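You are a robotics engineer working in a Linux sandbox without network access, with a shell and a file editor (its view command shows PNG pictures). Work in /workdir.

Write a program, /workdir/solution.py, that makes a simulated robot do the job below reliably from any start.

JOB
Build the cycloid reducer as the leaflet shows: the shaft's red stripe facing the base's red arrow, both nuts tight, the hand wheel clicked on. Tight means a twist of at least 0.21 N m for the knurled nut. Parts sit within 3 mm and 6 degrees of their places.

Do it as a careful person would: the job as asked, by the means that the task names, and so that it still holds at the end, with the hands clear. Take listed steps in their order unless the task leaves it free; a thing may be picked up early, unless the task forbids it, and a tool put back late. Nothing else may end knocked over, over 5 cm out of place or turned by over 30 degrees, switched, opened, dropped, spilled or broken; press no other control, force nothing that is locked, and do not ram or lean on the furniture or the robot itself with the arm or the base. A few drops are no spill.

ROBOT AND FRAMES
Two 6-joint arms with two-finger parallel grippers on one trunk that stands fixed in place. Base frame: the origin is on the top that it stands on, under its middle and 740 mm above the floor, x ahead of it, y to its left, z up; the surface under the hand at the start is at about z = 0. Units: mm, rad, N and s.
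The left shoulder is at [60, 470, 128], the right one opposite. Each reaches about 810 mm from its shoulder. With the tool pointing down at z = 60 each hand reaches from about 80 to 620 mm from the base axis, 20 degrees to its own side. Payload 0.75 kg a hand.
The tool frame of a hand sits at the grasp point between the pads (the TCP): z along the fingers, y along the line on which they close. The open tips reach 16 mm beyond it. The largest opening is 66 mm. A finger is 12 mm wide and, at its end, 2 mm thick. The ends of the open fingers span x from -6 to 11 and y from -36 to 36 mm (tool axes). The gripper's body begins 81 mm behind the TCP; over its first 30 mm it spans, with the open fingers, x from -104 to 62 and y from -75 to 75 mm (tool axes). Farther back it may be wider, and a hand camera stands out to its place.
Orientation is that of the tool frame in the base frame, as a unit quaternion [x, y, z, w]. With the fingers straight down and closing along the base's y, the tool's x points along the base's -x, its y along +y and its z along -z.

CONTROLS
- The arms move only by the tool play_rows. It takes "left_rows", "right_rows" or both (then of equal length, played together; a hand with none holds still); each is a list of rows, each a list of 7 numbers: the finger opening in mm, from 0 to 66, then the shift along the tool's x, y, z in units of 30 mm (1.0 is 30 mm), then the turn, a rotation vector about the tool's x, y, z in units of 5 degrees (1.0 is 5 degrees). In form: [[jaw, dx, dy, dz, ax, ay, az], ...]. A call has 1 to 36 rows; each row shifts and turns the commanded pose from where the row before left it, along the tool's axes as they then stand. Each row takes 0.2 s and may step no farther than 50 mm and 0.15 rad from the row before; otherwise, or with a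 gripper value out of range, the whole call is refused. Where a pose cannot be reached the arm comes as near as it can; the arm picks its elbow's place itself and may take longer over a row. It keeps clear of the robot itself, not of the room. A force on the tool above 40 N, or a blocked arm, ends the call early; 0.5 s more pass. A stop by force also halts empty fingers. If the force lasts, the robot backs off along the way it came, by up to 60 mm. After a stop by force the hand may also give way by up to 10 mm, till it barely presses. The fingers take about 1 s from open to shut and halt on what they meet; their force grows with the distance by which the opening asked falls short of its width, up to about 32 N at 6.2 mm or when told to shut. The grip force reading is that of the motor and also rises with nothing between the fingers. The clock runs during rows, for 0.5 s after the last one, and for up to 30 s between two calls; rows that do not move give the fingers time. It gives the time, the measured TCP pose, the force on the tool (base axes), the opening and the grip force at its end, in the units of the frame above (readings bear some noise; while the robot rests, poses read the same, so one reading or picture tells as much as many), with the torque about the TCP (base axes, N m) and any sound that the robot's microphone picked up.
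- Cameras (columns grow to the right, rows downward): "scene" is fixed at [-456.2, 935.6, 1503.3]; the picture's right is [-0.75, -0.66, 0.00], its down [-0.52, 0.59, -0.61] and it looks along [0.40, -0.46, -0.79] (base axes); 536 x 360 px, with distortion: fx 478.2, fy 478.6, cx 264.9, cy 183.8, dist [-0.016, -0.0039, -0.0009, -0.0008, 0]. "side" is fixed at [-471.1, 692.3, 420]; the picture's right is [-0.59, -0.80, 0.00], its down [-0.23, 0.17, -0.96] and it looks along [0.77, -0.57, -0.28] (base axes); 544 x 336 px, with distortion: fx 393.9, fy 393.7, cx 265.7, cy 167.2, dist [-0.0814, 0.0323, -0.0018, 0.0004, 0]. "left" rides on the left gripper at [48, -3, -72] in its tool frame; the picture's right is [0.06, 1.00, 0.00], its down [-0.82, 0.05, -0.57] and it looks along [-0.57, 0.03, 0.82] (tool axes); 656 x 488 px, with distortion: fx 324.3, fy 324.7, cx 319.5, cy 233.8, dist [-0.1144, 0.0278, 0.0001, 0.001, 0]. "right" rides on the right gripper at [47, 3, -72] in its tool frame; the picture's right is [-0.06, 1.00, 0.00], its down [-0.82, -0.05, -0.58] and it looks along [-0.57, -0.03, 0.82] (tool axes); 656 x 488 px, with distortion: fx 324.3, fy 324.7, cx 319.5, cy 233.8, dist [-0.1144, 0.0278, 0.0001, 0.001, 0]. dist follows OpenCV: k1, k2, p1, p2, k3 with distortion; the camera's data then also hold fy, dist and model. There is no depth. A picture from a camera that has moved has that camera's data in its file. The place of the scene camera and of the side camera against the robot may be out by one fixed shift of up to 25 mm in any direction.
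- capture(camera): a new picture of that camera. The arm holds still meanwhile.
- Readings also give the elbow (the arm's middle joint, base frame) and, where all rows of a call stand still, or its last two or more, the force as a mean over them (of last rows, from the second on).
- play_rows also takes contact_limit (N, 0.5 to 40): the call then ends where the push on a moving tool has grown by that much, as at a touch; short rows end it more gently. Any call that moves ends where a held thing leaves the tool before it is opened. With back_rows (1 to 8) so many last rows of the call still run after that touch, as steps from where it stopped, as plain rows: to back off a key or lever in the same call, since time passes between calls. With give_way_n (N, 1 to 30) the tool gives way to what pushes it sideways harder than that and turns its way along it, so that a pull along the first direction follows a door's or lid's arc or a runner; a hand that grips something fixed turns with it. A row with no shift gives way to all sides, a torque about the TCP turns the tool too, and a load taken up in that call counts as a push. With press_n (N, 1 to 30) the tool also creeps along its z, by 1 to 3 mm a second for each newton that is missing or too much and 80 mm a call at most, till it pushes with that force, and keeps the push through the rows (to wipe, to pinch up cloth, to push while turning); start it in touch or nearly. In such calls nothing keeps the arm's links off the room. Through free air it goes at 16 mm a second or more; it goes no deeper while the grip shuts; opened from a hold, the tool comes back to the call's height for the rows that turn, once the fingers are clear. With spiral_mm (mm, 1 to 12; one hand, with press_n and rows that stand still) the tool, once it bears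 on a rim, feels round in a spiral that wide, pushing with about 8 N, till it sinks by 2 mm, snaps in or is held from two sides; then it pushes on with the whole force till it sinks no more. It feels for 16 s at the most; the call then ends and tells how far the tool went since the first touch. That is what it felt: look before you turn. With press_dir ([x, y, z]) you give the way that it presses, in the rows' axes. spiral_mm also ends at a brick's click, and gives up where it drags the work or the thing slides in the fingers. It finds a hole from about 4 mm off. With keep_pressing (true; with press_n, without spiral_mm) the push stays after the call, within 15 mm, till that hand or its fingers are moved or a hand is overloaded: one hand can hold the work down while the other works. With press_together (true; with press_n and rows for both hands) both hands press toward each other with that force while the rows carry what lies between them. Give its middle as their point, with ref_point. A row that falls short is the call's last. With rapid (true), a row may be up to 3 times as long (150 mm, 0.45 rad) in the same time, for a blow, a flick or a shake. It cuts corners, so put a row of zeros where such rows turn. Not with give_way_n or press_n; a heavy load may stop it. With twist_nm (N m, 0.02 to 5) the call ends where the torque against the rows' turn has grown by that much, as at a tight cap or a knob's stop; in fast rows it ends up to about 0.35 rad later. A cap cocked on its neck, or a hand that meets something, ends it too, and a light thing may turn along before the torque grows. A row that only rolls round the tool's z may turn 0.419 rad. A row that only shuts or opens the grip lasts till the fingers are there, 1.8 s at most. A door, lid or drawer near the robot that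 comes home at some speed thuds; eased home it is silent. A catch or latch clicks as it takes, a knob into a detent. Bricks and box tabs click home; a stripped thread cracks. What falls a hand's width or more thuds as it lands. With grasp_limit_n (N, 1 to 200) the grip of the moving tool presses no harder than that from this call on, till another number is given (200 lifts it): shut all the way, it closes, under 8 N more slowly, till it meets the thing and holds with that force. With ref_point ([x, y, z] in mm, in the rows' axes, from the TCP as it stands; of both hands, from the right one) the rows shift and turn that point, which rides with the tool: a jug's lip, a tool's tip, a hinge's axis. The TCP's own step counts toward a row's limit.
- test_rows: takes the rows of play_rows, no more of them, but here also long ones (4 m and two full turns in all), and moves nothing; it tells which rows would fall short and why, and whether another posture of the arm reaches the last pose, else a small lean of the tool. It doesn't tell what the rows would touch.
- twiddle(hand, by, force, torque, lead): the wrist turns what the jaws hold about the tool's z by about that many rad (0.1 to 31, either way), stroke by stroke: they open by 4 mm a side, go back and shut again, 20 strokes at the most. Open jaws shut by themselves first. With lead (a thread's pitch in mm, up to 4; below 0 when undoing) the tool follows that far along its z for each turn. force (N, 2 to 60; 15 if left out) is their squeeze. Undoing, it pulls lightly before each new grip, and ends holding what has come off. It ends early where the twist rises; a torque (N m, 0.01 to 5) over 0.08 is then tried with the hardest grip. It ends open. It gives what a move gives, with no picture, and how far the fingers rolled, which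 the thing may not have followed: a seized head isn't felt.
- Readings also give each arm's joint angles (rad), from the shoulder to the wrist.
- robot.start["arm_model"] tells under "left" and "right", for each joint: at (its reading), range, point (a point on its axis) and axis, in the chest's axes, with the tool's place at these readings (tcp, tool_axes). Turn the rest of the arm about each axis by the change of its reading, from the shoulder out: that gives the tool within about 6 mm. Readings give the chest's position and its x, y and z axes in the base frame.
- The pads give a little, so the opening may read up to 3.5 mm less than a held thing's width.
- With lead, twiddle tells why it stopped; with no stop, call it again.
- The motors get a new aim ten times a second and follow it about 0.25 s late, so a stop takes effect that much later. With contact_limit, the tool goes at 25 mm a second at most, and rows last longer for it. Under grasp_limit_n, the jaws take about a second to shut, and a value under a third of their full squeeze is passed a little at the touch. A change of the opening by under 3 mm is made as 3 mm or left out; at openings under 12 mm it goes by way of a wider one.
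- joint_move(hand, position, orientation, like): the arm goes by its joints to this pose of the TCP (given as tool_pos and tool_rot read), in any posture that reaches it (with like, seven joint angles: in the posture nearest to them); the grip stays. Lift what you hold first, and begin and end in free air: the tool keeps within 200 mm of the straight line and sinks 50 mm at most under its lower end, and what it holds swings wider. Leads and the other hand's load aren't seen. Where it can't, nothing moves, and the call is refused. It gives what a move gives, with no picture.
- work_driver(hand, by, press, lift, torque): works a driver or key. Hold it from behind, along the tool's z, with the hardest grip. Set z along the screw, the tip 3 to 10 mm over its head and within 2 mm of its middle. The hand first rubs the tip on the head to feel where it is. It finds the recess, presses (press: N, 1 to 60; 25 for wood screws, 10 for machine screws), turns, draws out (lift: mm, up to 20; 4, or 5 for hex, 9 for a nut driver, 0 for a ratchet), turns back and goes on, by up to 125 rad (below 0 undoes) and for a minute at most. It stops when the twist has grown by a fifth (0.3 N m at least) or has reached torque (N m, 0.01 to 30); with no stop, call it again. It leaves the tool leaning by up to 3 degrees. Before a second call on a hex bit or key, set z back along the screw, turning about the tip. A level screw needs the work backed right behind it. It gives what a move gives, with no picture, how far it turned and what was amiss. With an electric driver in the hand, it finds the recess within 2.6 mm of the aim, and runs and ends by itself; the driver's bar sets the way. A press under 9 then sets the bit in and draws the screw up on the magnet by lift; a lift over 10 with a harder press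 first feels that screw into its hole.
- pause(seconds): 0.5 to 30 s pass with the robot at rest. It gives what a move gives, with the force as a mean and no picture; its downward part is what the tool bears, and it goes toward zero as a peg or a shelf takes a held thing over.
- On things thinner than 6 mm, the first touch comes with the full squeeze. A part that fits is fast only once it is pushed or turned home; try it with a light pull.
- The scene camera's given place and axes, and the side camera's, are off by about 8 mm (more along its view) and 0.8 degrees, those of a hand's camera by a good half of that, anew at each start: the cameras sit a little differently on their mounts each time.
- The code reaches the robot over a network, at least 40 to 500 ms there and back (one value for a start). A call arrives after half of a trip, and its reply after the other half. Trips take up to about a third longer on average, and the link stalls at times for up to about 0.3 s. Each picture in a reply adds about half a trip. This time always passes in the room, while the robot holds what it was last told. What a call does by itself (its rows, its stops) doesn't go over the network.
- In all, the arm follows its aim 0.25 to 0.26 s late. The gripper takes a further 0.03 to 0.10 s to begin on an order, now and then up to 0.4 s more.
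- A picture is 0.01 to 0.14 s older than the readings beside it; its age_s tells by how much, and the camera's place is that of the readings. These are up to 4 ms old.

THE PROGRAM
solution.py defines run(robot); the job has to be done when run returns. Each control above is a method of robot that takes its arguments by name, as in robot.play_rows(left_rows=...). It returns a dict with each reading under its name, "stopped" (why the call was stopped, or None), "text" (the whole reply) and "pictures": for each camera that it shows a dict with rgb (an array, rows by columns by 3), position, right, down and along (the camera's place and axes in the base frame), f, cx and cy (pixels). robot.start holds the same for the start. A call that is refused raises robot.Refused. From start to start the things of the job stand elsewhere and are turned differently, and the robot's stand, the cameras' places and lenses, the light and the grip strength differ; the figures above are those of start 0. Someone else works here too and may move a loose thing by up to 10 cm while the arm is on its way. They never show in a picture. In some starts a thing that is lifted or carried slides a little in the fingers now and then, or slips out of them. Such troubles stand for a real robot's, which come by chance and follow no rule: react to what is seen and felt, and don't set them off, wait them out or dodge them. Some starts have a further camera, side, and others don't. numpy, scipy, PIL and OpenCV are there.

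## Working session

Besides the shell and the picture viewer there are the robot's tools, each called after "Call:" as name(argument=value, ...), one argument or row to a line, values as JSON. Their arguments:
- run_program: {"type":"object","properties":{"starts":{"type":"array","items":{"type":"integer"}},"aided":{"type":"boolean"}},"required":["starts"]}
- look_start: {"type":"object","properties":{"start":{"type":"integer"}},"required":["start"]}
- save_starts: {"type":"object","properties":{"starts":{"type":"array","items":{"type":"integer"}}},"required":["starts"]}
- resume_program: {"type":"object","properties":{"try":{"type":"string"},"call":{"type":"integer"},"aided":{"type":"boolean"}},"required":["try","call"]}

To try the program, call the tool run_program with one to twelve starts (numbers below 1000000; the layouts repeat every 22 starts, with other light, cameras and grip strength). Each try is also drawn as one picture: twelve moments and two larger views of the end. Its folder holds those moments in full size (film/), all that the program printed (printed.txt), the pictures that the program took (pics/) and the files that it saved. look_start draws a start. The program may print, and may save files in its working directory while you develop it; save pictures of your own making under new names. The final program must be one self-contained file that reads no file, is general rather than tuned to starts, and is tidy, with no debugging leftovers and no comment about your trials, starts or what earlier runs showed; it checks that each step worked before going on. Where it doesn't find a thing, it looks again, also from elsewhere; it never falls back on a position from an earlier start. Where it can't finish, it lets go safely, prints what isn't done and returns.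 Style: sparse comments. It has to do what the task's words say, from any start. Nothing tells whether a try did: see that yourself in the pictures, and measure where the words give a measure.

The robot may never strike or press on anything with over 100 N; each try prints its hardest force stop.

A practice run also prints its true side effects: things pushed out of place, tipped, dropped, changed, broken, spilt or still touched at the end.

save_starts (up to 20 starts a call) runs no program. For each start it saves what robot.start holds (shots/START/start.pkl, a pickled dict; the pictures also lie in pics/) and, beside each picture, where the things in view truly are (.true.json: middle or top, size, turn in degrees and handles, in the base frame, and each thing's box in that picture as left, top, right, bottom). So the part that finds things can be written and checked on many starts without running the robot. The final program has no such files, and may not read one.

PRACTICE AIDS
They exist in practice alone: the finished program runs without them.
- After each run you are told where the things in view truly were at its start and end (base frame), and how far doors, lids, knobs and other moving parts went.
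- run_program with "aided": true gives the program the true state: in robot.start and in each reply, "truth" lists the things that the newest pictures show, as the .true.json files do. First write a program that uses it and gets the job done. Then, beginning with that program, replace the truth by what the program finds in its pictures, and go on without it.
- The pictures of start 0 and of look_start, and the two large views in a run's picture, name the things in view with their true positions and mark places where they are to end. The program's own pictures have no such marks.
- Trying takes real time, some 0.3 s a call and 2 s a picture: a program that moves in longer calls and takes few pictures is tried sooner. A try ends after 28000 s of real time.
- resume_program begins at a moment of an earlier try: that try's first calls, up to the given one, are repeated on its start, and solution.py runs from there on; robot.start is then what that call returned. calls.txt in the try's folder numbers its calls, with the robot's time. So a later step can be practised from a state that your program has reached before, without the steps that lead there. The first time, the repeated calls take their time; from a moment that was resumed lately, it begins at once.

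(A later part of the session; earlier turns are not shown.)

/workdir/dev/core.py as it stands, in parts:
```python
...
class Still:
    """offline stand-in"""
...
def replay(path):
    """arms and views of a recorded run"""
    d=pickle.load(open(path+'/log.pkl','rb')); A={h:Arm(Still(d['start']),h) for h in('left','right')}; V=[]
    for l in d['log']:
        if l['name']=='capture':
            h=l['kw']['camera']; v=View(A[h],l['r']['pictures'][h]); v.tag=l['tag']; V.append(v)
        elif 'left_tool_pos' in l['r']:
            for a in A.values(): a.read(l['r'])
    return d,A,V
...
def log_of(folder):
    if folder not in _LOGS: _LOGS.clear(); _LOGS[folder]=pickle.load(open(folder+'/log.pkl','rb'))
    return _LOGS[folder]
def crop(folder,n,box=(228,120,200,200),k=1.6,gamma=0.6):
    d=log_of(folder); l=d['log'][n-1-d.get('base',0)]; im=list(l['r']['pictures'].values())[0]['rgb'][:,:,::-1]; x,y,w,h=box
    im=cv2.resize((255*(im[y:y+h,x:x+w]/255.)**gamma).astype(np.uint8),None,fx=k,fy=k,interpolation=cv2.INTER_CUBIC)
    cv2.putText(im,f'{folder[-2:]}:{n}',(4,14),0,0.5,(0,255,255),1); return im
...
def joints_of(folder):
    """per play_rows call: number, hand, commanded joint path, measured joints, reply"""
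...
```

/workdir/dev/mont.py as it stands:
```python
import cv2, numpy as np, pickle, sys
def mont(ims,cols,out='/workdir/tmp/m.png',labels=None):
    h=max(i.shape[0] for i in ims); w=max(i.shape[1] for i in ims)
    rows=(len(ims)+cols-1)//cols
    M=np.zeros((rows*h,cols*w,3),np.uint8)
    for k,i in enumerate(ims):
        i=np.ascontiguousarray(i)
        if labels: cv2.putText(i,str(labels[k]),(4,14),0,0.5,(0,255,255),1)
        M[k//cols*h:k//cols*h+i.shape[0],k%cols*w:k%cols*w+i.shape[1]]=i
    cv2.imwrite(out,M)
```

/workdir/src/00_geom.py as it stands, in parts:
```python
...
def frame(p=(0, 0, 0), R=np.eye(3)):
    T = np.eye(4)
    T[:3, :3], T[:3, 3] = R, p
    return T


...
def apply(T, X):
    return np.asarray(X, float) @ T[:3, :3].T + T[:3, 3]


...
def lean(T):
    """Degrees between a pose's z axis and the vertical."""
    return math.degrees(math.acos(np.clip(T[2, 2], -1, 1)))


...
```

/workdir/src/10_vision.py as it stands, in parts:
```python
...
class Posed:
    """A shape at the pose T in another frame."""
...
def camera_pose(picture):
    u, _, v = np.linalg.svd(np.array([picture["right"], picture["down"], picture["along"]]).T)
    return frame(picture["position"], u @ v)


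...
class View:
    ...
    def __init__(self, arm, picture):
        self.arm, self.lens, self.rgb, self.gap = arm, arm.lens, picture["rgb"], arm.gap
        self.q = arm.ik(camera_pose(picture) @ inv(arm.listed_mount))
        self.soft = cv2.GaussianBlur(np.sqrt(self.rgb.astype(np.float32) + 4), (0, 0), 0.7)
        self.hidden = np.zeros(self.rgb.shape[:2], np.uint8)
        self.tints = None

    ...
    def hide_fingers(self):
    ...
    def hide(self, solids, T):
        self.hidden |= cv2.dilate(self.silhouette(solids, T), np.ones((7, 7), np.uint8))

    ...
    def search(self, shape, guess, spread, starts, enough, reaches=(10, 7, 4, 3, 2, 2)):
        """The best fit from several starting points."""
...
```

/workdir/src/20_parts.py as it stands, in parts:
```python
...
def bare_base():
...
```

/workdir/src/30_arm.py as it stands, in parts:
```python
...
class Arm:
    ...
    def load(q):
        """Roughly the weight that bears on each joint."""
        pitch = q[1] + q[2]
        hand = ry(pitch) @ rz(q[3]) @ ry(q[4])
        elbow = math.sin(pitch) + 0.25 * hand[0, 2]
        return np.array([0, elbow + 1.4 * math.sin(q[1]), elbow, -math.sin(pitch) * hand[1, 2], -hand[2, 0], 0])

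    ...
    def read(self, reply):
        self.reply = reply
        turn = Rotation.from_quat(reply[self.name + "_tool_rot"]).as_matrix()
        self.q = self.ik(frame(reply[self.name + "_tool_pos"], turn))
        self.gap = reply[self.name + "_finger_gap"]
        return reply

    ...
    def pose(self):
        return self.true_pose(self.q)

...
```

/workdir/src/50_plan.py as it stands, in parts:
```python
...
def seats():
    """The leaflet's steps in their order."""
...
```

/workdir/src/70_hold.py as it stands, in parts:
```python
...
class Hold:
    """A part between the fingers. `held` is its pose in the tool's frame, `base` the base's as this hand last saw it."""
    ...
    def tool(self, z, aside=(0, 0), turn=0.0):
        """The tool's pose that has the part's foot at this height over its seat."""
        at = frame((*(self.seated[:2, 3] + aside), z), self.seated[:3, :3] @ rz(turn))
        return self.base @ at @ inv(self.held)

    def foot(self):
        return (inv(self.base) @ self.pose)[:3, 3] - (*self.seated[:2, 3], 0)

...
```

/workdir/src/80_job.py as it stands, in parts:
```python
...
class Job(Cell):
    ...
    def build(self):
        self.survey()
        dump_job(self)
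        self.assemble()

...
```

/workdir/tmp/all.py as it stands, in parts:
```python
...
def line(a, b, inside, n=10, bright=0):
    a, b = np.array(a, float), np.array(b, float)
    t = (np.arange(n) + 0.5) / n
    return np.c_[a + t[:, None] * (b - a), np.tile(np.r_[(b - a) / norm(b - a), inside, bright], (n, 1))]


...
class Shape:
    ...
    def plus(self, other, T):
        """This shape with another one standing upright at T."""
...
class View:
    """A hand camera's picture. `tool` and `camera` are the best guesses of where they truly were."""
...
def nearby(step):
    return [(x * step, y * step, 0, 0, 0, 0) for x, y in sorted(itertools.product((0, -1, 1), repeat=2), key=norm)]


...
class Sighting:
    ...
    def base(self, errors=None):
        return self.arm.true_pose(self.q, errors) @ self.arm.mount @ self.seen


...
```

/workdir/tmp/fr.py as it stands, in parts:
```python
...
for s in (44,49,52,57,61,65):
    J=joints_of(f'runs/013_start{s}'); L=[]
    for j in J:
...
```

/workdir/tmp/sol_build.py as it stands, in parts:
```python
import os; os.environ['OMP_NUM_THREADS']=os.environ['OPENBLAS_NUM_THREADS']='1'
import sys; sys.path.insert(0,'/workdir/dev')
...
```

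View /workdir/tmp/m.png

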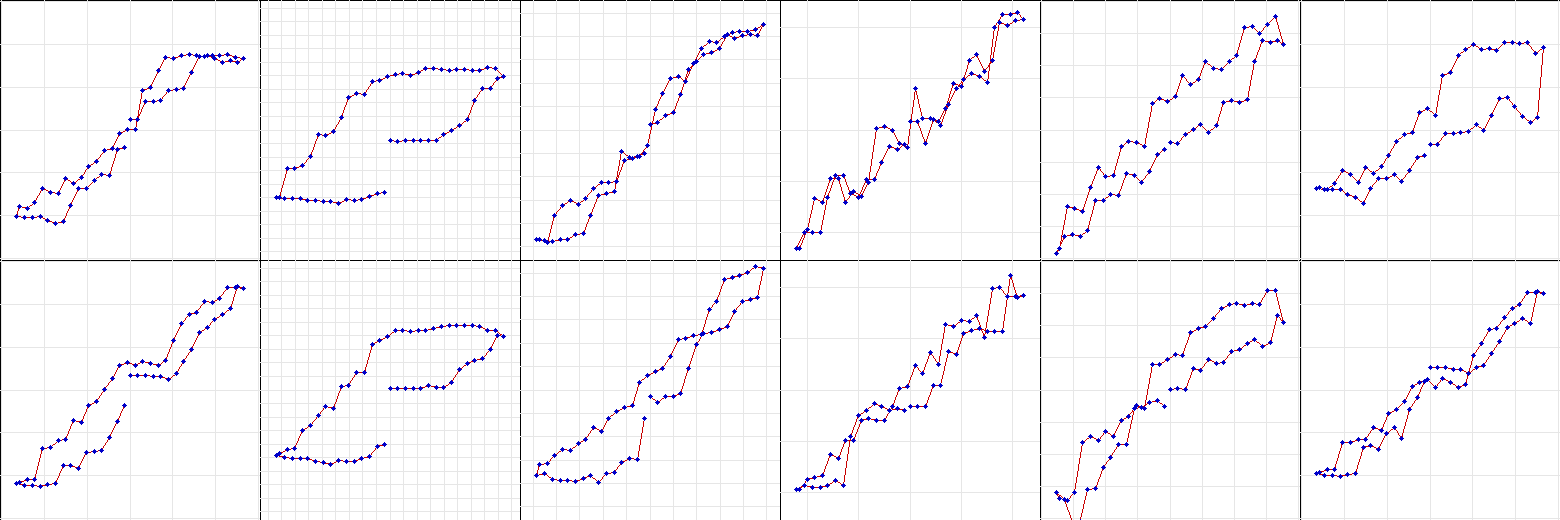

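```bash
cd /workdir; cat > tmp/a.py <<'E'
exec(open('/workdir/dev/core.py').read())
np.set_printoptions(precision=1,suppress=True,linewidth=220,formatter={'float':lambda x:f'{x:5.1f}'})
W=780;H=130; im=np.full((H*6,W*2,3),255,np.uint8)
for r,s in enumerate((49,57)):
    J=joints_of(f'runs/014_start{s}'); 
    for j in J: j['J']=np.delete(np.array(j['r']['right_joint angles']),2)+[0,.1956,-.1956,0,0,0]
    R=[j for j in J if j['tag'] in('ramp','d1','d2')]; A=np.array([j['P'][-1] for j in R]); Q=np.array([(j['J']+j['q'])/2 for j in R]); E=(Q-A)*1e3; E-=E.mean(0); A=(A-A.mean(0))*1e3
    for k in range(6):
        sc=H/2/(30 if k==1 else 15); cv2.rectangle(im,(r*W,k*H),(r*W+W,k*H+H),(0,0,0))
        for t in range(-30,31,5):
            if abs(t*sc)<H/2: cv2.line(im,(r*W,int(k*H+H/2+t*sc)),(r*W+W,int(k*H+H/2+t*sc)),(230,230,230))
        for Y,c in((E,(0,0,200)),(A/2,(200,200,100))):
            pts=np.c_[r*W+5+np.arange(len(E))*9.5,k*H+H/2-Y[:,k]*sc].astype(np.int32); cv2.polylines(im,[pts],False,c)
    print(np.corrcoef(np.diff(E[:60],axis=0).T).round(2).tolist())
    print([ (j['r']['right_force']) for j in R[:6]])
cv2.imwrite('tmp/m.png',im)
E
python tmp/a.py
```

```text
[[1.0, 0.09, 0.2, -0.45, -0.08, 0.64], [0.09, 1.0, -0.21, 0.11, 0.55, 0.07], [0.2, -0.21, 1.0, 0.06, -0.35, 0.1], [-0.45, 0.11, 0.06, 1.0, 0.08, -0.38], [-0.08, 0.55, -0.35, 0.08, 1.0, -0.14], [0.64, 0.07, 0.1, -0.38, -0.14, 1.0]]
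[[6.0, 10.0, 3.0], [1.3, 2.0, -0.8], [1.1, 1.4, 1.0], [2.2, 5.2, 3.1], [4.4, 4.8, 5.8], [2.2, 4.6, 6.1]]
[[1.0, 0.33, 0.18, -0.31, 0.28, 0.86], [0.33, 1.0, -0.03, 0.1, 0.51, 0.27], [0.18, -0.03, 1.0, -0.11, -0.13, 0.07], [-0.31, 0.1, -0.11, 1.0, 0.12, -0.36], [0.28, 0.51, -0.13, 0.12, 1.0, 0.31], [0.86, 0.27, 0.07, -0.36, 0.31, 1.0]]
[[-2.8, -4.8, -3.7], [2.4, 3.8, 1.8], [2.7, 4.8, 3.5], [1.9, 2.4, 1.8], [2.6, 4.9, 4.8], [2.1, 3.9, 4.5]]
```

View /workdir/tmp/m.png

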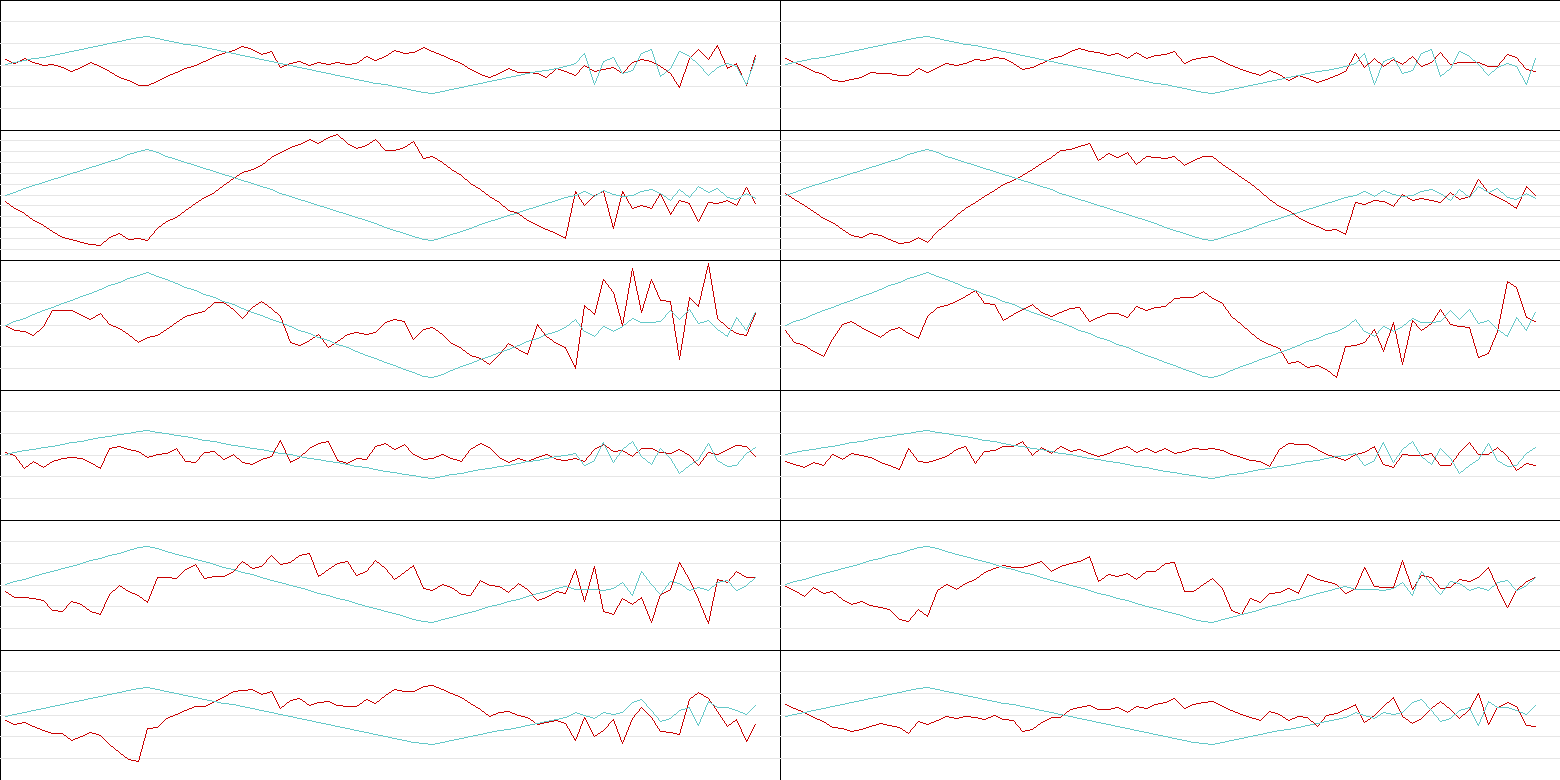

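```bash
cd /workdir; cp -r src tmp/src013; cat > tmp/rep.py <<'E'
import os; os.environ['OMP_NUM_THREADS']=os.environ['OPENBLAS_NUM_THREADS']='1'
exec(open('/workdir/dev/core.py').read())
s=int(sys.argv[1]); d=log_of(f'runs/013_start{s}')
class Rep:
    class Refused(Exception): pass
    def __init__(s): s.start=d['start']; s.i=0
    def __getattr__(s,name):
        def call(**kw):
            l=d['log'][s.i]; assert l['name']==name,(s.i,name,l['name']); s.i+=1; return l['r']
        return call
def note(*a): pass
def dump_job(j): pass
R=Rep(); OUT=[]; _s=Hold.sight
def sight(self):
    a=self.arm; rec=dict(kind=self.kind.name,hand=a.name,errors=a.errors.copy(),mount=a.mount.copy(),q=a.q.copy(),gap=a.gap,held=self.held.copy(),base=self.base.copy(),cbase=self.cell.base.copy(),seated=self.seated.copy(),built=[(b.kind.name,b.pose) for b in self.cell.built],hold=id(self),width=self.width)
    r=_s(self); rep=d['log'][R.i-1]['r']
    rec.update(n=R.i,pic=rep['pictures'][a.name],truth=rep.get('truth'),held2=self.held.copy(),base2=self.base.copy(),foot=self.foot()); OUT.append(rec); return r
Hold.sight=sight
try: Job(R).build()
except Exception as e: print(s,'end',repr(e),R.i,len(d['log']))
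pickle.dump(dict(start=d['start'],recs=OUT),open(f'tmp/sight{s}.pkl','wb')); print(s,len(OUT),R.i,len(d['log']))
E
time (for p in "44 49 52" "57 61 65"; do (for s in $p; do python tmp/rep.py $s; done) & done; wait)
python - <<'E'
import pickle
d=pickle.load(open('/workdir/tmp/sight49.pkl','rb')); r=d['recs'][5]; print(r['kind'],r['n']); [print(t) for t in r['truth'][:4]]
E
```

```text
44 end Trouble('no shaft was found') 252 252
44 13 252 252
57 end Trouble('there is no way to bring the bar to its place') 421 421
57 57 421 421
49 84 649 650
61 75 604 605
65 end Trouble('there is no way to bring the bar to its place') 488 488
65 51 488 488
52 end Trouble('no nut was found') 591 591
52 68 591 591
shaft 143
{'name': 'reducer base', 'centre': [232.0, -76.0, 44.0], 'size': [200.0, 144.0, 88.0], 'yaw': 95.0, 'tilt': 0, 'foot_top_z': [0.0, 88.0]}
{'name': 'ball bearing', 'centre': [226.0, -77.0, 23.0], 'size': [30.0, 30.0, 18.0], 'yaw': 144.0, 'tilt': 1, 'foot_top_z': [14.0, 32.0]}
{'name': 'cam shaft', 'centre': [229.0, -77.0, 60.0], 'size': [38.0, 38.0, 88.0], 'yaw': 95.0, 'tilt': 1, 'foot_top_z': [16.0, 104.0]}
{'name': 'brass roller', 'centre': [390.0, -224.0, 9.0], 'size': [14.0, 14.0, 18.0], 'yaw': 174.0, 'tilt': 0, 'foot_top_z': [0.0, 18.0]}
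real	3m23.837s
user	6m33.502s
sys	0m2.232s
```

```bash
cd /workdir; cat > tmp/ev.py <<'E'
import os; os.environ['OMP_NUM_THREADS']=os.environ['OPENBLAS_NUM_THREADS']='1'
exec(open('/workdir/dev/core.py').read())
K={k.name:k for k in KINDS}
def records(s):
    d=pickle.load(open(f'/workdir/tmp/sight{s}.pkl','rb')); A={h:Arm(Still(d['start']),h) for h in('left','right')}
    for r in d['recs']:
        a=A[r['hand']]; a.errors,a.mount,a.q,a.gap=r['errors'],r['mount'],r['q'],r['gap']
        shape=bare_base()
        for k,P in r['built']: shape=shape.plus(K[k].shape,P)
        r['shape']=shape; r['s']=s
        yield r,a
SEAT={s[0].kind.name:s[0] for s in seats()}
if __name__=='__main__':
  for s in (44,49,52,57,61,65):
    rows={}
    for r,a in records(s):
        v=View(a,r['pic']); f=(inv(r['base2'])@v.tool@r['held2'])[:3,3]-(*r['seated'][:2,3],0)
        se=SEAT[r['kind']]
        if f[2]<se.gates[-1]-4: rows.setdefault(r['kind'],[]).append(np.r_[f[:2],f[2]-se.z,r['foot'][:2],r['n']])
    for k,X in rows.items():
        X=np.array(X); print(s,k.ljust(8),len(X),'cam-only rms',np.sqrt((X[:,:2]**2).sum(1).mean()).round(2),'max',norm(X[:,:2],axis=1).max().round(2),'minz',X[:,2].min().round(1),' old foot rms',np.sqrt((X[:,3:5]**2).sum(1).mean()).round(2))
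E
python tmp/ev.py
```

```text
44 bearing  1 cam-only rms 0.36 max 0.36 minz 0.8  old foot rms 1.53
49 bearing  1 cam-only rms 0.55 max 0.55 minz 0.6  old foot rms 0.49
49 shaft    3 cam-only rms 0.56 max 0.72 minz 1.6  old foot rms 0.52
49 roller   17 cam-only rms 0.65 max 1.51 minz -0.6  old foot rms 1.16
49 bush     2 cam-only rms 0.86 max 1.04 minz 0.1  old foot rms 0.62
49 disc     2 cam-only rms 1.18 max 1.61 minz 0.7  old foot rms 1.0
49 tube     4 cam-only rms 0.58 max 0.81 minz -0.1  old foot rms 1.02
49 bar      2 cam-only rms 0.31 max 0.4 minz -0.1  old foot rms 1.2
49 guide    2 cam-only rms 0.36 max 0.38 minz 0.2  old foot rms 0.57
49 nut      7 cam-only rms 0.72 max 1.19 minz 5.0  old foot rms 1.2
49 wheel    6 cam-only rms 0.93 max 1.43 minz -0.5  old foot rms 1.15
52 bearing  1 cam-only rms 0.51 max 0.51 minz 1.0  old foot rms 1.33
52 shaft    3 cam-only rms 0.55 max 0.8 minz 1.6  old foot rms 1.18
52 roller   16 cam-only rms 0.69 max 1.59 minz -0.7  old foot rms 1.23
52 bush     2 cam-only rms 0.29 max 0.38 minz 0.3  old foot rms 0.71
52 disc     2 cam-only rms 1.19 max 1.64 minz -0.4  old foot rms 0.88
52 tube     4 cam-only rms 0.69 max 0.88 minz -0.4  old foot rms 0.76
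52 bar      2 cam-only rms 0.68 max 0.73 minz -0.3  old foot rms 0.38
52 guide    2 cam-only rms 0.29 max 0.29 minz -0.3  old foot rms 0.64
52 nut      2 cam-only rms 6.42 max 9.05 minz -3.8  old foot rms 6.33
57 bearing  1 cam-only rms 0.51 max 0.51 minz 0.5  old foot rms 0.51
57 shaft    2 cam-only rms 0.98 max 0.99 minz 0.6  old foot rms 0.37
57 roller   16 cam-only rms 0.32 max 0.53 minz -1.1  old foot rms 1.24
57 bush     2 cam-only rms 0.43 max 0.47 minz -0.5  old foot rms 0.96
57 disc     2 cam-only rms 0.9 max 1.07 minz 0.2  old foot rms 0.52
57 tube     3 cam-only rms 0.9 max 1.18 minz -0.8  old foot rms 1.21
61 bearing  1 cam-only rms 0.31 max 0.31 minz 0.6  old foot rms 0.5
61 shaft    3 cam-only rms 1.74 max 1.9 minz 2.3  old foot rms 2.27
61 roller   16 cam-only rms 0.6 max 1.02 minz -0.9  old foot rms 1.09
61 bush     2 cam-only rms 0.88 max 0.99 minz 0.3  old foot rms 0.65
61 disc     2 cam-only rms 1.06 max 1.15 minz 0.4  old foot rms 1.62
61 tube     5 cam-only rms 0.8 max 1.12 minz 0.2  old foot rms 1.15
61 bar      2 cam-only rms 0.75 max 0.94 minz 0.4  old foot rms 1.02
61 guide    2 cam-only rms 0.31 max 0.44 minz -0.4  old foot rms 0.46
61 nut      3 cam-only rms 1.95 max 2.88 minz 6.1  old foot rms 2.12
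61 wheel    6 cam-only rms 1.4 max 2.13 minz 0.6  old foot rms 1.49
65 bearing  1 cam-only rms 0.59 max 0.59 minz 1.4  old foot rms 1.1
65 shaft    2 cam-only rms 2.34 max 2.42 minz -0.0  old foot rms 2.01
65 roller   17 cam-only rms 0.46 max 0.83 minz -0.7  old foot rms 1.26
65 bush     2 cam-only rms 0.93 max 1.02 minz 0.6  old foot rms 1.06
65 disc     2 cam-only rms 0.64 max 0.64 minz 0.0  old foot rms 1.0
65 tube     5 cam-only rms 0.79 max 1.15 minz 1.2  old foot rms 1.34
```

```bash
cd /workdir; cat > tmp/a.py <<'E'
exec(open('/workdir/tmp/ev.py').read().split("if __name__")[0])
rows={}
for s in (44,49,52,57,61,65):
    for r,a in records(s):
        v=View(a,r['pic']); P=inv(r['base2'])@v.tool@r['held2']; f=P[:3,3]-(*r['seated'][:2,3],0); se=SEAT[r['kind']]
        if f[2]<se.gates[-1]-4 and r['kind'] not in('roller','nut'):
            Rt=(inv(r['base2'])@v.tool)[:3,:3]; yaw=math.atan2(Rt[1,0],Rt[0,0]); e=rz(-yaw)@f
            rows.setdefault(r['kind'],[]).append(f"{s}:{r['n']} toolxy {e[:2]} basexy {f[:2]} z {f[2]-se.z:.1f} lean {lean(P):.1f} blean {lean(r['base2']):.1f} bz {r['base2'][2,3]:.1f} tilt {180-lean(v.tool):.0f}")
for k in ('bearing','shaft','bush','disc','tube','wheel'):
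    print(k); print('\n'.join(rows[k]))
E
python tmp/a.py
```

```text
bearing
44:113 toolxy [ 0.35 -0.07] basexy [-0.34 -0.11] z 0.8 lean 1.0 blean 0.2 bz 0.8 tilt 6
49:46 toolxy [ 0.45 -0.31] basexy [-0.54 -0.1 ] z 0.6 lean 0.1 blean 0.6 bz 0.9 tilt 1
52:47 toolxy [ 0.34 -0.37] basexy [-0.43  0.28] z 1.0 lean 1.1 blean 0.3 bz 0.7 tilt 0
57:44 toolxy [0.42 0.29] basexy [-0.09 -0.5 ] z 0.5 lean 0.1 blean 0.1 bz 0.8 tilt 0
61:46 toolxy [-0.13 -0.28] basexy [-0.25 -0.18] z 0.6 lean 0.3 blean 0.5 bz 0.4 tilt 0
65:68 toolxy [ 0.57 -0.17] basexy [ 0.14 -0.58] z 1.4 lean 1.7 blean 0.2 bz 0.4 tilt 3
shaft
49:139 toolxy [ 0.   -0.16] basexy [-0.08  0.14] z 8.1 lean 0.8 blean 0.7 bz 0.9 tilt 11
49:141 toolxy [ 0.34 -0.64] basexy [-0.61  0.39] z 1.6 lean 0.2 blean 0.7 bz 0.9 tilt 10
49:143 toolxy [ 0.36 -0.52] basexy [-0.57  0.27] z 1.7 lean 0.8 blean 0.7 bz 0.5 tilt 11
52:63 toolxy [ 0.8  -0.05] basexy [-0.77 -0.23] z 7.3 lean 0.2 blean 0.1 bz 0.2 tilt 1
52:65 toolxy [ 0.33 -0.1 ] basexy [-0.35 -0.02] z 1.7 lean 0.7 blean 0.1 bz 0.3 tilt 0
52:67 toolxy [-0.35 -0.12] basexy [0.29 0.24] z 1.6 lean 1.8 blean 0.2 bz 0.6 tilt 1
57:59 toolxy [-0.37  0.92] basexy [-0.98  0.14] z 8.2 lean 0.1 blean 0.7 bz 0.7 tilt 0
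57:61 toolxy [-0.28  0.93] basexy [-0.94  0.23] z 0.6 lean 0.5 blean 0.7 bz 0.7 tilt 0
61:77 toolxy [-1.75 -0.26] basexy [-1.12 -1.37] z 4.8 lean 0.6 blean 0.9 bz 0.3 tilt 30
61:79 toolxy [ 1.47 -0.41] basexy [1.37 0.68] z 2.3 lean 0.6 blean 0.9 bz 0.5 tilt 32
61:81 toolxy [ 1.82 -0.57] basexy [1.73 0.79] z 2.3 lean 0.7 blean 0.9 bz 0.4 tilt 32
65:101 toolxy [-2.21  0.49] basexy [ 2.04 -0.99] z 10.4 lean 0.7 blean 0.2 bz 0.5 tilt 21
65:103 toolxy [-2.37  0.47] basexy [ 2.19 -1.04] z -0.0 lean 0.8 blean 0.1 bz 0.6 tilt 21
bush
49:353 toolxy [0.18 0.62] basexy [-0.47 -0.44] z 18.0 lean 0.2 blean 0.2 bz 0.8 tilt 0
49:355 toolxy [-0.01  1.04] basexy [-0.51 -0.9 ] z 0.1 lean 0.3 blean 0.3 bz 0.7 tilt 0
52:265 toolxy [-0.33 -0.18] basexy [0.27 0.26] z 15.7 lean 0.2 blean 0.4 bz 0.9 tilt 2
52:267 toolxy [ 0.03 -0.16] basexy [-0.07  0.14] z 0.3 lean 2.1 blean 0.2 bz 0.8 tilt 2
57:347 toolxy [ 0.38 -0.1 ] basexy [-0.34 -0.2 ] z 15.4 lean 0.9 blean 0.5 bz 0.8 tilt 2
57:349 toolxy [-0.08  0.46] basexy [ 0.38 -0.27] z -0.5 lean 2.5 blean 0.8 bz 1.0 tilt 3
61:306 toolxy [-0.76 -0.63] basexy [-0.57 -0.81] z 15.3 lean 0.7 blean 0.5 bz 0.7 tilt 19
61:308 toolxy [-0.27 -0.71] basexy [-0.08 -0.76] z 0.3 lean 0.2 blean 0.5 bz 0.5 tilt 20
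65:310 toolxy [ 0.59 -0.58] basexy [-0.21 -0.8 ] z 15.6 lean 4.0 blean 0.7 bz 0.8 tilt 18
65:312 toolxy [-0.6  -0.83] basexy [-1.02  0.11] z 0.6 lean 0.3 blean 0.7 bz 0.8 tilt 23
disc
49:384 toolxy [ 0.16 -0.37] basexy [ 0.18 -0.36] z 6.4 lean 0.4 blean 0.4 bz 0.5 tilt 17
49:386 toolxy [-1.6  -0.18] basexy [-1.6  -0.24] z 0.7 lean 1.0 blean 0.4 bz 1.2 tilt 17
52:335 toolxy [-0.38 -0.09] basexy [0.34 0.19] z 5.1 lean 1.4 blean 0.3 bz 1.4 tilt 10
52:337 toolxy [-1.47 -0.72] basexy [1.16 1.16] z -0.4 lean 0.5 blean 0.1 bz 1.6 tilt 11
57:371 toolxy [ 1.07 -0.05] basexy [-0.89 -0.61] z 4.3 lean 0.3 blean 0.6 bz 1.3 tilt 1
57:373 toolxy [ 0.67 -0.07] basexy [-0.57 -0.35] z 0.2 lean 0.5 blean 0.9 bz 1.4 tilt 1
61:361 toolxy [ 0.96 -0.12] basexy [0.95 0.14] z 9.2 lean 0.7 blean 0.5 bz -0.0 tilt 20
61:363 toolxy [1.15 0.04] basexy [1.1  0.33] z 0.4 lean 0.5 blean 0.5 bz 0.6 tilt 21
65:362 toolxy [0.64 0.04] basexy [-0.64  0.01] z 4.9 lean 1.8 blean 0.1 bz 1.9 tilt 19
65:364 toolxy [-0.42 -0.48] basexy [0.45 0.46] z 0.0 lean 0.2 blean 0.3 bz 1.3 tilt 17
tube
49:413 toolxy [0.12 0.39] basexy [-0.3  -0.28] z 68.2 lean 0.4 blean 0.2 bz 0.3 tilt 1
49:415 toolxy [-0.38 -0.49] basexy [0.58 0.23] z -0.1 lean 0.7 blean 0.6 bz 0.4 tilt 2
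49:442 toolxy [-0.35 -0.14] basexy [-0.3  -0.22] z 66.3 lean 0.5 blean 0.6 bz 1.8 tilt 1
49:444 toolxy [-0.52  0.62] basexy [-0.66  0.47] z 0.3 lean 0.6 blean 0.4 bz 1.4 tilt 1
52:362 toolxy [-0.47  0.12] basexy [0.49 0.  ] z 67.1 lean 0.2 blean 0.3 bz 1.1 tilt 0
52:364 toolxy [-0.43  0.76] basexy [ 0.61 -0.64] z -0.4 lean 1.0 blean 1.0 bz 1.2 tilt 1
52:384 toolxy [-0.44 -0.4 ] basexy [-0.59 -0.12] z 68.0 lean 0.1 blean 0.8 bz 2.3 tilt 1
52:386 toolxy [ 0.69 -0.26] basexy [ 0.47 -0.58] z 0.8 lean 0.3 blean 0.6 bz 1.3 tilt 1
57:397 toolxy [-0.27  0.67] basexy [ 0.57 -0.45] z 1.4 lean 0.9 blean 0.6 bz 1.9 tilt 1
57:417 toolxy [ 1.01 -0.61] basexy [-1.18  0.03] z 66.5 lean 0.6 blean 1.1 bz 1.8 tilt 1
57:419 toolxy [-0.37 -0.6 ] basexy [0.02 0.71] z -0.8 lean 1.1 blean 0.3 bz 2.5 tilt 1
61:386 toolxy [-0.2  -0.25] basexy [-0.29 -0.11] z 65.4 lean 4.2 blean 0.3 bz -0.1 tilt 11
61:388 toolxy [ 0.29 -0.82] basexy [-0.17 -0.85] z 0.2 lean 1.1 blean 0.8 bz 0.3 tilt 8
61:408 toolxy [0.34 0.65] basexy [ 0.03 -0.73] z 67.8 lean 0.3 blean 0.7 bz 0.8 tilt 10
61:410 toolxy [ 1.11 -0.15] basexy [-1.03 -0.43] z 2.8 lean 0.4 blean 0.6 bz 0.3 tilt 11
61:412 toolxy [ 0.67 -0.27] basexy [-0.72 -0.1 ] z 1.2 lean 0.2 blean 0.7 bz 0.5 tilt 11
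65:388 toolxy [0.5  0.24] basexy [-0.5  -0.25] z 67.3 lean 0.2 blean 0.6 bz 0.0 tilt 12
65:390 toolxy [-0.61  0.63] basexy [ 0.61 -0.63] z 1.6 lean 0.3 blean 0.8 bz 1.0 tilt 12
65:392 toolxy [-0.47  0.55] basexy [ 0.47 -0.55] z 2.0 lean 0.2 blean 0.8 bz 1.1 tilt 13
65:438 toolxy [-0.27 -0.38] basexy [-0.42 -0.2 ] z 64.7 lean 0.8 blean 0.4 bz 0.3 tilt 1
65:440 toolxy [1.12 0.28] basexy [ 1.1  -0.32] z 1.2 lean 1.8 blean 0.7 bz 0.9 tilt 2
wheel
49:637 toolxy [0.8  0.05] basexy [0.76 0.26] z 7.8 lean 0.6 blean 0.5 bz 1.6 tilt 10
49:639 toolxy [-0.05  0.43] basexy [-0.16  0.4 ] z -0.1 lean 1.1 blean 0.5 bz 1.1 tilt 11
49:641 toolxy [ 0.57 -0.13] basexy [0.59 0.02] z 1.2 lean 0.3 blean 0.6 bz 2.2 tilt 12
49:643 toolxy [-0.21 -0.06] basexy [-0.19 -0.11] z -0.4 lean 2.3 blean 0.4 bz 1.2 tilt 13
49:645 toolxy [-1.38 -0.07] basexy [-1.32 -0.42] z 0.2 lean 1.1 blean 0.3 bz 1.1 tilt 16
49:647 toolxy [-1.43  0.06] basexy [-1.41 -0.29] z -0.5 lean 2.1 blean 0.7 bz 1.7 tilt 18
61:592 toolxy [ 1.36 -1.06] basexy [ 0.64 -1.6 ] z 9.3 lean 2.0 blean 0.3 bz 0.1 tilt 7
61:594 toolxy [-1.02 -0.53] basexy [-1.15  0.06] z 7.5 lean 2.3 blean 0.3 bz 0.0 tilt 8
61:596 toolxy [-2.12 -0.25] basexy [-1.96  0.85] z 6.9 lean 2.5 blean 0.3 bz -0.1 tilt 9
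61:598 toolxy [ 1.36 -0.29] basexy [ 1.03 -0.93] z 2.3 lean 2.5 blean 0.2 bz -0.0 tilt 10
61:600 toolxy [ 0.48 -0.25] basexy [ 0.29 -0.45] z 1.7 lean 1.7 blean 0.3 bz -0.1 tilt 6
61:602 toolxy [-0.38 -0.75] basexy [-0.71 -0.46] z 0.6 lean 1.4 blean 0.3 bz 0.1 tilt 2
```

```bash
cd /workdir; python - <<'E'
import re
p='src/10_vision.py'; s=open(p).read()
s=s.replace('''        self.arm, self.lens, self.rgb, self.gap = arm, arm.lens, picture["rgb"], arm.gap
        self.q = arm.ik(camera_pose(picture) @ inv(arm.listed_mount))
''','''        self.arm, self.lens, self.rgb, self.gap, self.q = arm, arm.lens, picture["rgb"], arm.gap, arm.q
''')
open(p,'w').write(s)
E
cat > tmp/b.py <<'E'
exec(open('/workdir/tmp/ev.py').read().split("if __name__")[0])
def run(cfg):
  rows={}
  for s in (44,49,52,57,61,65):
    hid=None
    for r,a in records(s):
        kind=K[r['kind']]; first=r['hold']!=hid or prev!=r['kind'] or r['n']-pn>14; hid=r['hold']; prev=r['kind']; pn=r['n']
        if first: held,base=r['held2'],r['cbase']
        v=View(a,r['pic']).hide_fingers(); axis=held[:3,2]
        across = np.cross((0, 1, 0), axis) / norm(np.cross((0, 1, 0), axis))
        pads = frame(apply(held, (0, 0, kind.grip + 4)), np.c_[across, np.cross(axis, across), axis])
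        shape = Posed(kind.shape, inv(pads) @ held); spin = {SHAFT: 5, DISC: 4, BAR: 0.8}.get(kind, 0)
        fit = v.search(shape, v.tool @ pads, (*cfg['held'], spin), nearby(1.5)[:5], 0.75, (8, 5, 3, 2, 2))
        if fit.score<0.6: held=r['held2']
        else: held=inv(v.tool)@fit.pose@shape.T
        v.hide(kind.shape.solids,v.tool@held)
        f2=v.search(r['shape'],base,cfg['first'] if first else cfg['next'],nearby(4)[:9 if first else 1],0.55,(8,5,3,2,2) if first else (5,3,2,2)); base=f2.pose
        f=(inv(base)@v.tool@held)[:3,3]-(*r['seated'][:2,3],0); se=SEAT[r['kind']]
        if f[2]<se.gates[-1]-4 and r['kind']!='nut': rows.setdefault(r['kind'],[]).append(np.r_[f[:2],fit.score,f2.score])
  print(cfg,' '.join(f"{k} {np.sqrt((np.array(X)[:,:2]**2).sum(1).mean()):.2f}" for k,X in rows.items()),flush=True)
C=[dict(held=(1.5,.6,1.5,.8,3),first=(3,3,2,1,1,1),next=(3,3,2,1,1,1)),
   dict(held=(1.5,.6,1.5,.8,3),first=(3,3,.5,.2,.2,1),next=(.5,.5,.15,.05,.05,.1)),
   dict(held=(1,.3,.3,.2,.6),first=(3,3,.5,.2,.2,1),next=(.5,.5,.15,.05,.05,.1)),
   dict(held=(1,.3,.3,.2,.6),first=(3,3,.15,.05,.05,1),next=(.5,.5,.1,.03,.03,.1))]
for i in sys.argv[1:]: run(C[int(i)])
E
time (python tmp/b.py 0 1 & python tmp/b.py 2 3; wait)
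```

```text
{'held': (1, 0.3, 0.3, 0.2, 0.6), 'first': (3, 3, 0.5, 0.2, 0.2, 1), 'next': (0.5, 0.5, 0.15, 0.05, 0.05, 0.1)} bearing 0.49 shaft 1.36 roller 0.61 bush 0.79 disc 1.18 tube 0.83 bar 0.60 guide 0.50 wheel 1.40
{'held': (1.5, 0.6, 1.5, 0.8, 3), 'first': (3, 3, 2, 1, 1, 1), 'next': (3, 3, 2, 1, 1, 1)} bearing 0.48 shaft 1.36 roller 0.55 bush 0.75 disc 1.09 tube 0.78 bar 0.63 guide 0.42 wheel 1.30
{'held': (1.5, 0.6, 1.5, 0.8, 3), 'first': (3, 3, 0.5, 0.2, 0.2, 1), 'next': (0.5, 0.5, 0.15, 0.05, 0.05, 0.1)} bearing 0.47 shaft 1.35 roller 0.53 bush 0.78 disc 1.18 tube 0.85 bar 0.63 guide 0.42 wheel 1.40
{'held': (1, 0.3, 0.3, 0.2, 0.6), 'first': (3, 3, 0.15, 0.05, 0.05, 1), 'next': (0.5, 0.5, 0.1, 0.03, 0.03, 0.1)} bearing 0.64 shaft 1.38 roller 0.56 bush 0.79 disc 1.19 tube 1.04 bar 0.59 guide 0.43 wheel 1.50
real	0m43.990s
user	1m26.439s
sys	0m0.388s
```

```bash
cd /workdir; awk -F'[][]' '$2>=528' runs/013_start49/notes.txt | grep -v "  base \|  held " | cut -c1-520 | head -70; ls pics start0 start0/pics
```

```text
[528]   foot [ 2.35 -0.63 79.33] [4.4, 10.7, 2.6]
[537]   foot [ 0.56 -0.05 70.18] [-1.2, -3.6, 2.8]
[537]   BLOCKED at 72
[539]   foot [-0.14  0.29 76.92] [-0.4, 0.8, -3.3]
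[543]   foot [ 0.6  -0.06 66.23] [-2.7, -3.9, -4.1]
[545]   foot [ 0.52  0.07 62.01] [-3.1, -5.5, -5.6]
[547] == state 547
[549] pick nut right [345.   0.] off [ 0.16 -0.32  0.96] score 0.77
[552]   miss [-0.77  0.22  0.37  0.13 -0.14  0.22] gap 26.2 force 25.8
[554]   foot [ -1.76   1.12 102.09] [-3.0, -5.6, -3.9]
[562]   lined up [-0.11  0.27 91.06] cost 4.9
[564]   foot [-1.72 -1.56 92.18] [-1.2, -4.8, -4.2]
[571]   foot [ 0.6   0.52 83.53] [1.1, 0.7, -1.4]
[573]   first turn time_s: 1117.4 | left_force: [0.5, 0.2, -0.1] | left_wrist_torque: [0.01, -0.03, -0.03] | right_force: [1.7, 6.6, -0.9] | right_wrist_torque: [-0.12, 0.13, -0.01] | right joints allow a turn about the tool's z of: [0.349, -5.585]
[574]   foot [ 0.93  0.52 82.71] [1.7, 6.6, -0.9]
[575]   twiddle None time_s: 1188.9 | left_force: [-0.5, -0.5, -0.5] | left_mean force: [-0.09, 0.04, -0.05] | left_wrist_torque: [0.02, 0.01, -0.02] | right_force: [1.0, 1.3, 5.0] | right_mean force: [0.26, 2.61, 5.02] | right_wrist_torque: [-0.28, 0.27, 0.0] | fingers rolled: 2.827 | strokes: 4
[576]   foot [ 0.14  1.09 79.54] [1.0, 1.3, 5.0]
[577]   twiddle the twist at the wrist rose to the torque asked for time_s: 1224.0 | left_force: [-0.5, -1.0, -1.2] | left_mean force: [0.0, -0.16, -0.08] | left_wrist_torque: [-0.01, 0.01, 0.01] | right_force: [-0.9, 0.1, 0.8] | right_mean force: [-0.31, 0.85, 0.57] | right_wrist_torque: [-0.15, 0.05, 0.01] | fingers rolled: 0.524 | strokes: 2 | stopped: the twist at the wrist rose to the torque asked for
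[578]   foot [-0.02  0.54 79.34] [-0.9, 0.1, 0.8]
[581] == state 581
[584] pick nut right [30.  0.] off [-0.46 -1.36  1.4 ] score 0.87
[590]   miss [ 0.32  0.72 -0.32  0.08 -0.01  0.05] gap 26.0 force 25.8
[592]   foot [ 3.25  3.11 96.59] [1.8, 7.6, 0.0]
[595]   lined up [-0.04 -0.07 91.73] cost 3.4
[597]   foot [ 0.74  3.62 89.32] [-0.1, 2.0, -1.1]
[606]   foot [ 0.53  1.29 82.06] [3.0, 10.9, 1.3]
[608]   first turn time_s: 1282.8 | left_force: [1.3, -0.3, -0.2] | left_wrist_torque: [-0.02, 0.04, 0.01] | right_force: [2.5, 8.6, -2.8] | right_wrist_torque: [-0.09, -0.09, 0.06] | right joints allow a turn about the tool's z of: [0.349, -5.585]
[609]   foot [-0.61  1.4  77.82] [2.5, 8.6, -2.8]
[610]   twiddle the arm has no room for the strokes time_s: 1318.0 | left_force: [0.0, 0.4, 0.0] | left_wrist_torque: [0.03, 0.01, 0.03] | right_force: [-6.3, -8.2, -0.5] | right_wrist_torque: [0.37, -0.41, 0.0] | fingers rolled: 0.052 | strokes: 3 | stopped: the arm has no room for the strokes
[611]   foot [-0.44  1.51 76.85] [-6.3, -8.2, -0.5]
[614] == state 614
[616]   shaft 0.26 [-0.21  0.17  0.37  0.    0.    0.26] 0.9 50 base 0.65
[619] pick wheel left [315.  10.] off [-0.62  0.01  0.67] score 0.62
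[625]   miss [-0.34 -0.42 -0.98  0.22 -0.07  0.09] gap 36.7 force 25.9
[627]   foot [  2.31   2.15 111.05] [5.1, -13.7, 3.1]
[635]   lined up [  1.42   1.22 104.  ] cost 2.3
[636]   press 100 True time_s: 1367.3 | left_force: [-4.3, 14.4, -7.1] | left_wrist_torque: [-0.43, -0.1, -0.01] | right_force: [0.4, 0.3, -0.8] | right_wrist_torque: [0.02, -0.09, 0.02] | left joints allow a turn about the tool's z of: [3.142, -2.793]
[637]   foot [ 1.1   0.97 97.75] [-4.3, 14.4, -7.1]
[638]   press 94 True time_s: 1370.1 | left_force: [-0.5, 3.6, -4.9] | left_wrist_torque: [-0.41, -0.11, 0.03] | right_force: [-0.3, -0.7, 0.2] | right_wrist_torque: [-0.01, -0.07, 0.06] | left joints allow a turn about the tool's z of: [3.142, -2.793]
[639]   foot [-0.12  0.9  89.83] [-0.5, 3.6, -4.9]
[640]   press 88 True time_s: 1372.8 | left_force: [-6.2, 19.8, -7.1] | left_wrist_torque: [-0.43, -0.02, 0.03] | right_force: [-1.3, 0.2, -0.1] | right_wrist_torque: [0.01, -0.1, 0.05] | left joints allow a turn about the tool's z of: [3.142, -2.793]
[641]   foot [ 0.89  0.67 90.55] [-6.2, 19.8, -7.1]
[642]   press 82 True time_s: 1375.9 | left_force: [0.4, -0.9, 1.1] | left_wrist_torque: [0.18, 0.09, -0.02] | right_force: [-1.3, 0.0, -0.5] | right_wrist_torque: [0.01, -0.09, 0.04] | left joints allow a turn about the tool's z of: [3.142, -2.793]
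[643]   foot [ 0.13  0.63 89.75] [0.4, -0.9, 1.1]
[644]   press 76 True time_s: 1379.3 | left_force: [-3.9, 13.0, 2.1] | left_wrist_torque: [-0.16, 0.0, -0.06] | right_force: [-1.1, -0.4, -0.7] | right_wrist_torque: [0.0, -0.04, 0.02] | left joints allow a turn about the tool's z of: [3.142, -2.793]
[645]   foot [-1.09  0.3  90.69] [-3.9, 13.0, 2.1]
[646]   press 70 True time_s: 1383.1 | left_force: [1.7, -5.8, 11.8] | left_wrist_torque: [-0.06, -0.01, 0.01] | right_force: [-1.4, -0.3, -0.7] | right_wrist_torque: [0.0, -0.05, 0.04] | left joints allow a turn about the tool's z of: [3.142, -2.793]
[647]   foot [-1.38  0.42 89.89] [1.7, -5.8, 11.8]
[649] == state 649
pics:

start0:
pics

start0/pics:
000_left.json
000_left.png
000_right.json
000_right.png
000_scene.json
000_scene.png
000_side.json
000_side.png
```

```bash
cd /workdir; python - <<'E'
exec(open('/workdir/dev/core.py').read())
d=log_of('runs/013_start49')
print(d['log'][574]['r']['text']); print(d['log'][645]['r'].keys())
ims=[crop('runs/013_start49',n,(178,90,300,300),1.3) for n in (549,564,571,574,576,578,609,611,616,619,637,647)]
cv2.imwrite('tmp/m.png',np.vstack([np.hstack(ims[i:i+4]) for i in (0,4,8)]))
E
ls runs/013_start49/film; tail -5 runs/013_start49/printed.txt
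```

```text
time_s: 1188.9
left_tool_pos: [296.8, 545.4, 241.2]
left_tool_rot: [-0.194, 0.981, -0.013, -0.004]
left_force: [-0.5, -0.5, -0.5]
left_mean force: [-0.09, 0.04, -0.05]
left_wrist_torque: [0.02, 0.01, -0.02]
left_finger_gap: 65.9
left_grip_force: 0.0
left_joint angles: [-0.328, -0.358, 0.0, 1.892, 0.024, 1.618, 0.061]
left_elbow: [12.9, 454.0, 430.2]
right_tool_pos: [231.0, -146.1, 84.6]
right_tool_rot: [0.773, 0.634, -0.002, 0.0]
right_force: [1.0, 1.3, 5.0]
right_mean force: [0.26, 2.61, 5.02]
right_wrist_torque: [-0.28, 0.27, 0.0]
right_finger_gap: 65.5
right_grip_force: 0.0
right_joint angles: [1.084, 0.131, 0.0, 1.901, 0.002, 1.114, 2.85]
right_elbow: [105.9, -383.0, 418.1]
chest position: [0.1, -0.1, 127.8]
chest axes: [[1.0, 0.0, 0.0], [0.0, 1.0, 0.0], [0.0, 0.0, 1.0]]
fingers rolled: 2.827
strokes: 4
dict_keys(['stopped', 'text', 'time_s', 'left_tool_pos', 'left_tool_rot', 'left_force', 'left_wrist_torque', 'left_finger_gap', 'left_grip_force', 'left_joint angles', 'left_elbow', 'right_tool_pos', 'right_tool_rot', 'right_force', 'right_wrist_torque', 'right_finger_gap', 'right_grip_force', 'right_joint angles', 'right_elbow', "left joints allow a turn about the tool's z of", 'chest position', 'chest axes', 'truth', 'pictures'])
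00_0s.png
01_46s.png
02_110s.png
03_169s.png
04_245s.png
05_348s.png
06_430s.png
07_595s.png
08_814s.png
09_1012s.png
10_1252s.png
11_1394s.png
```

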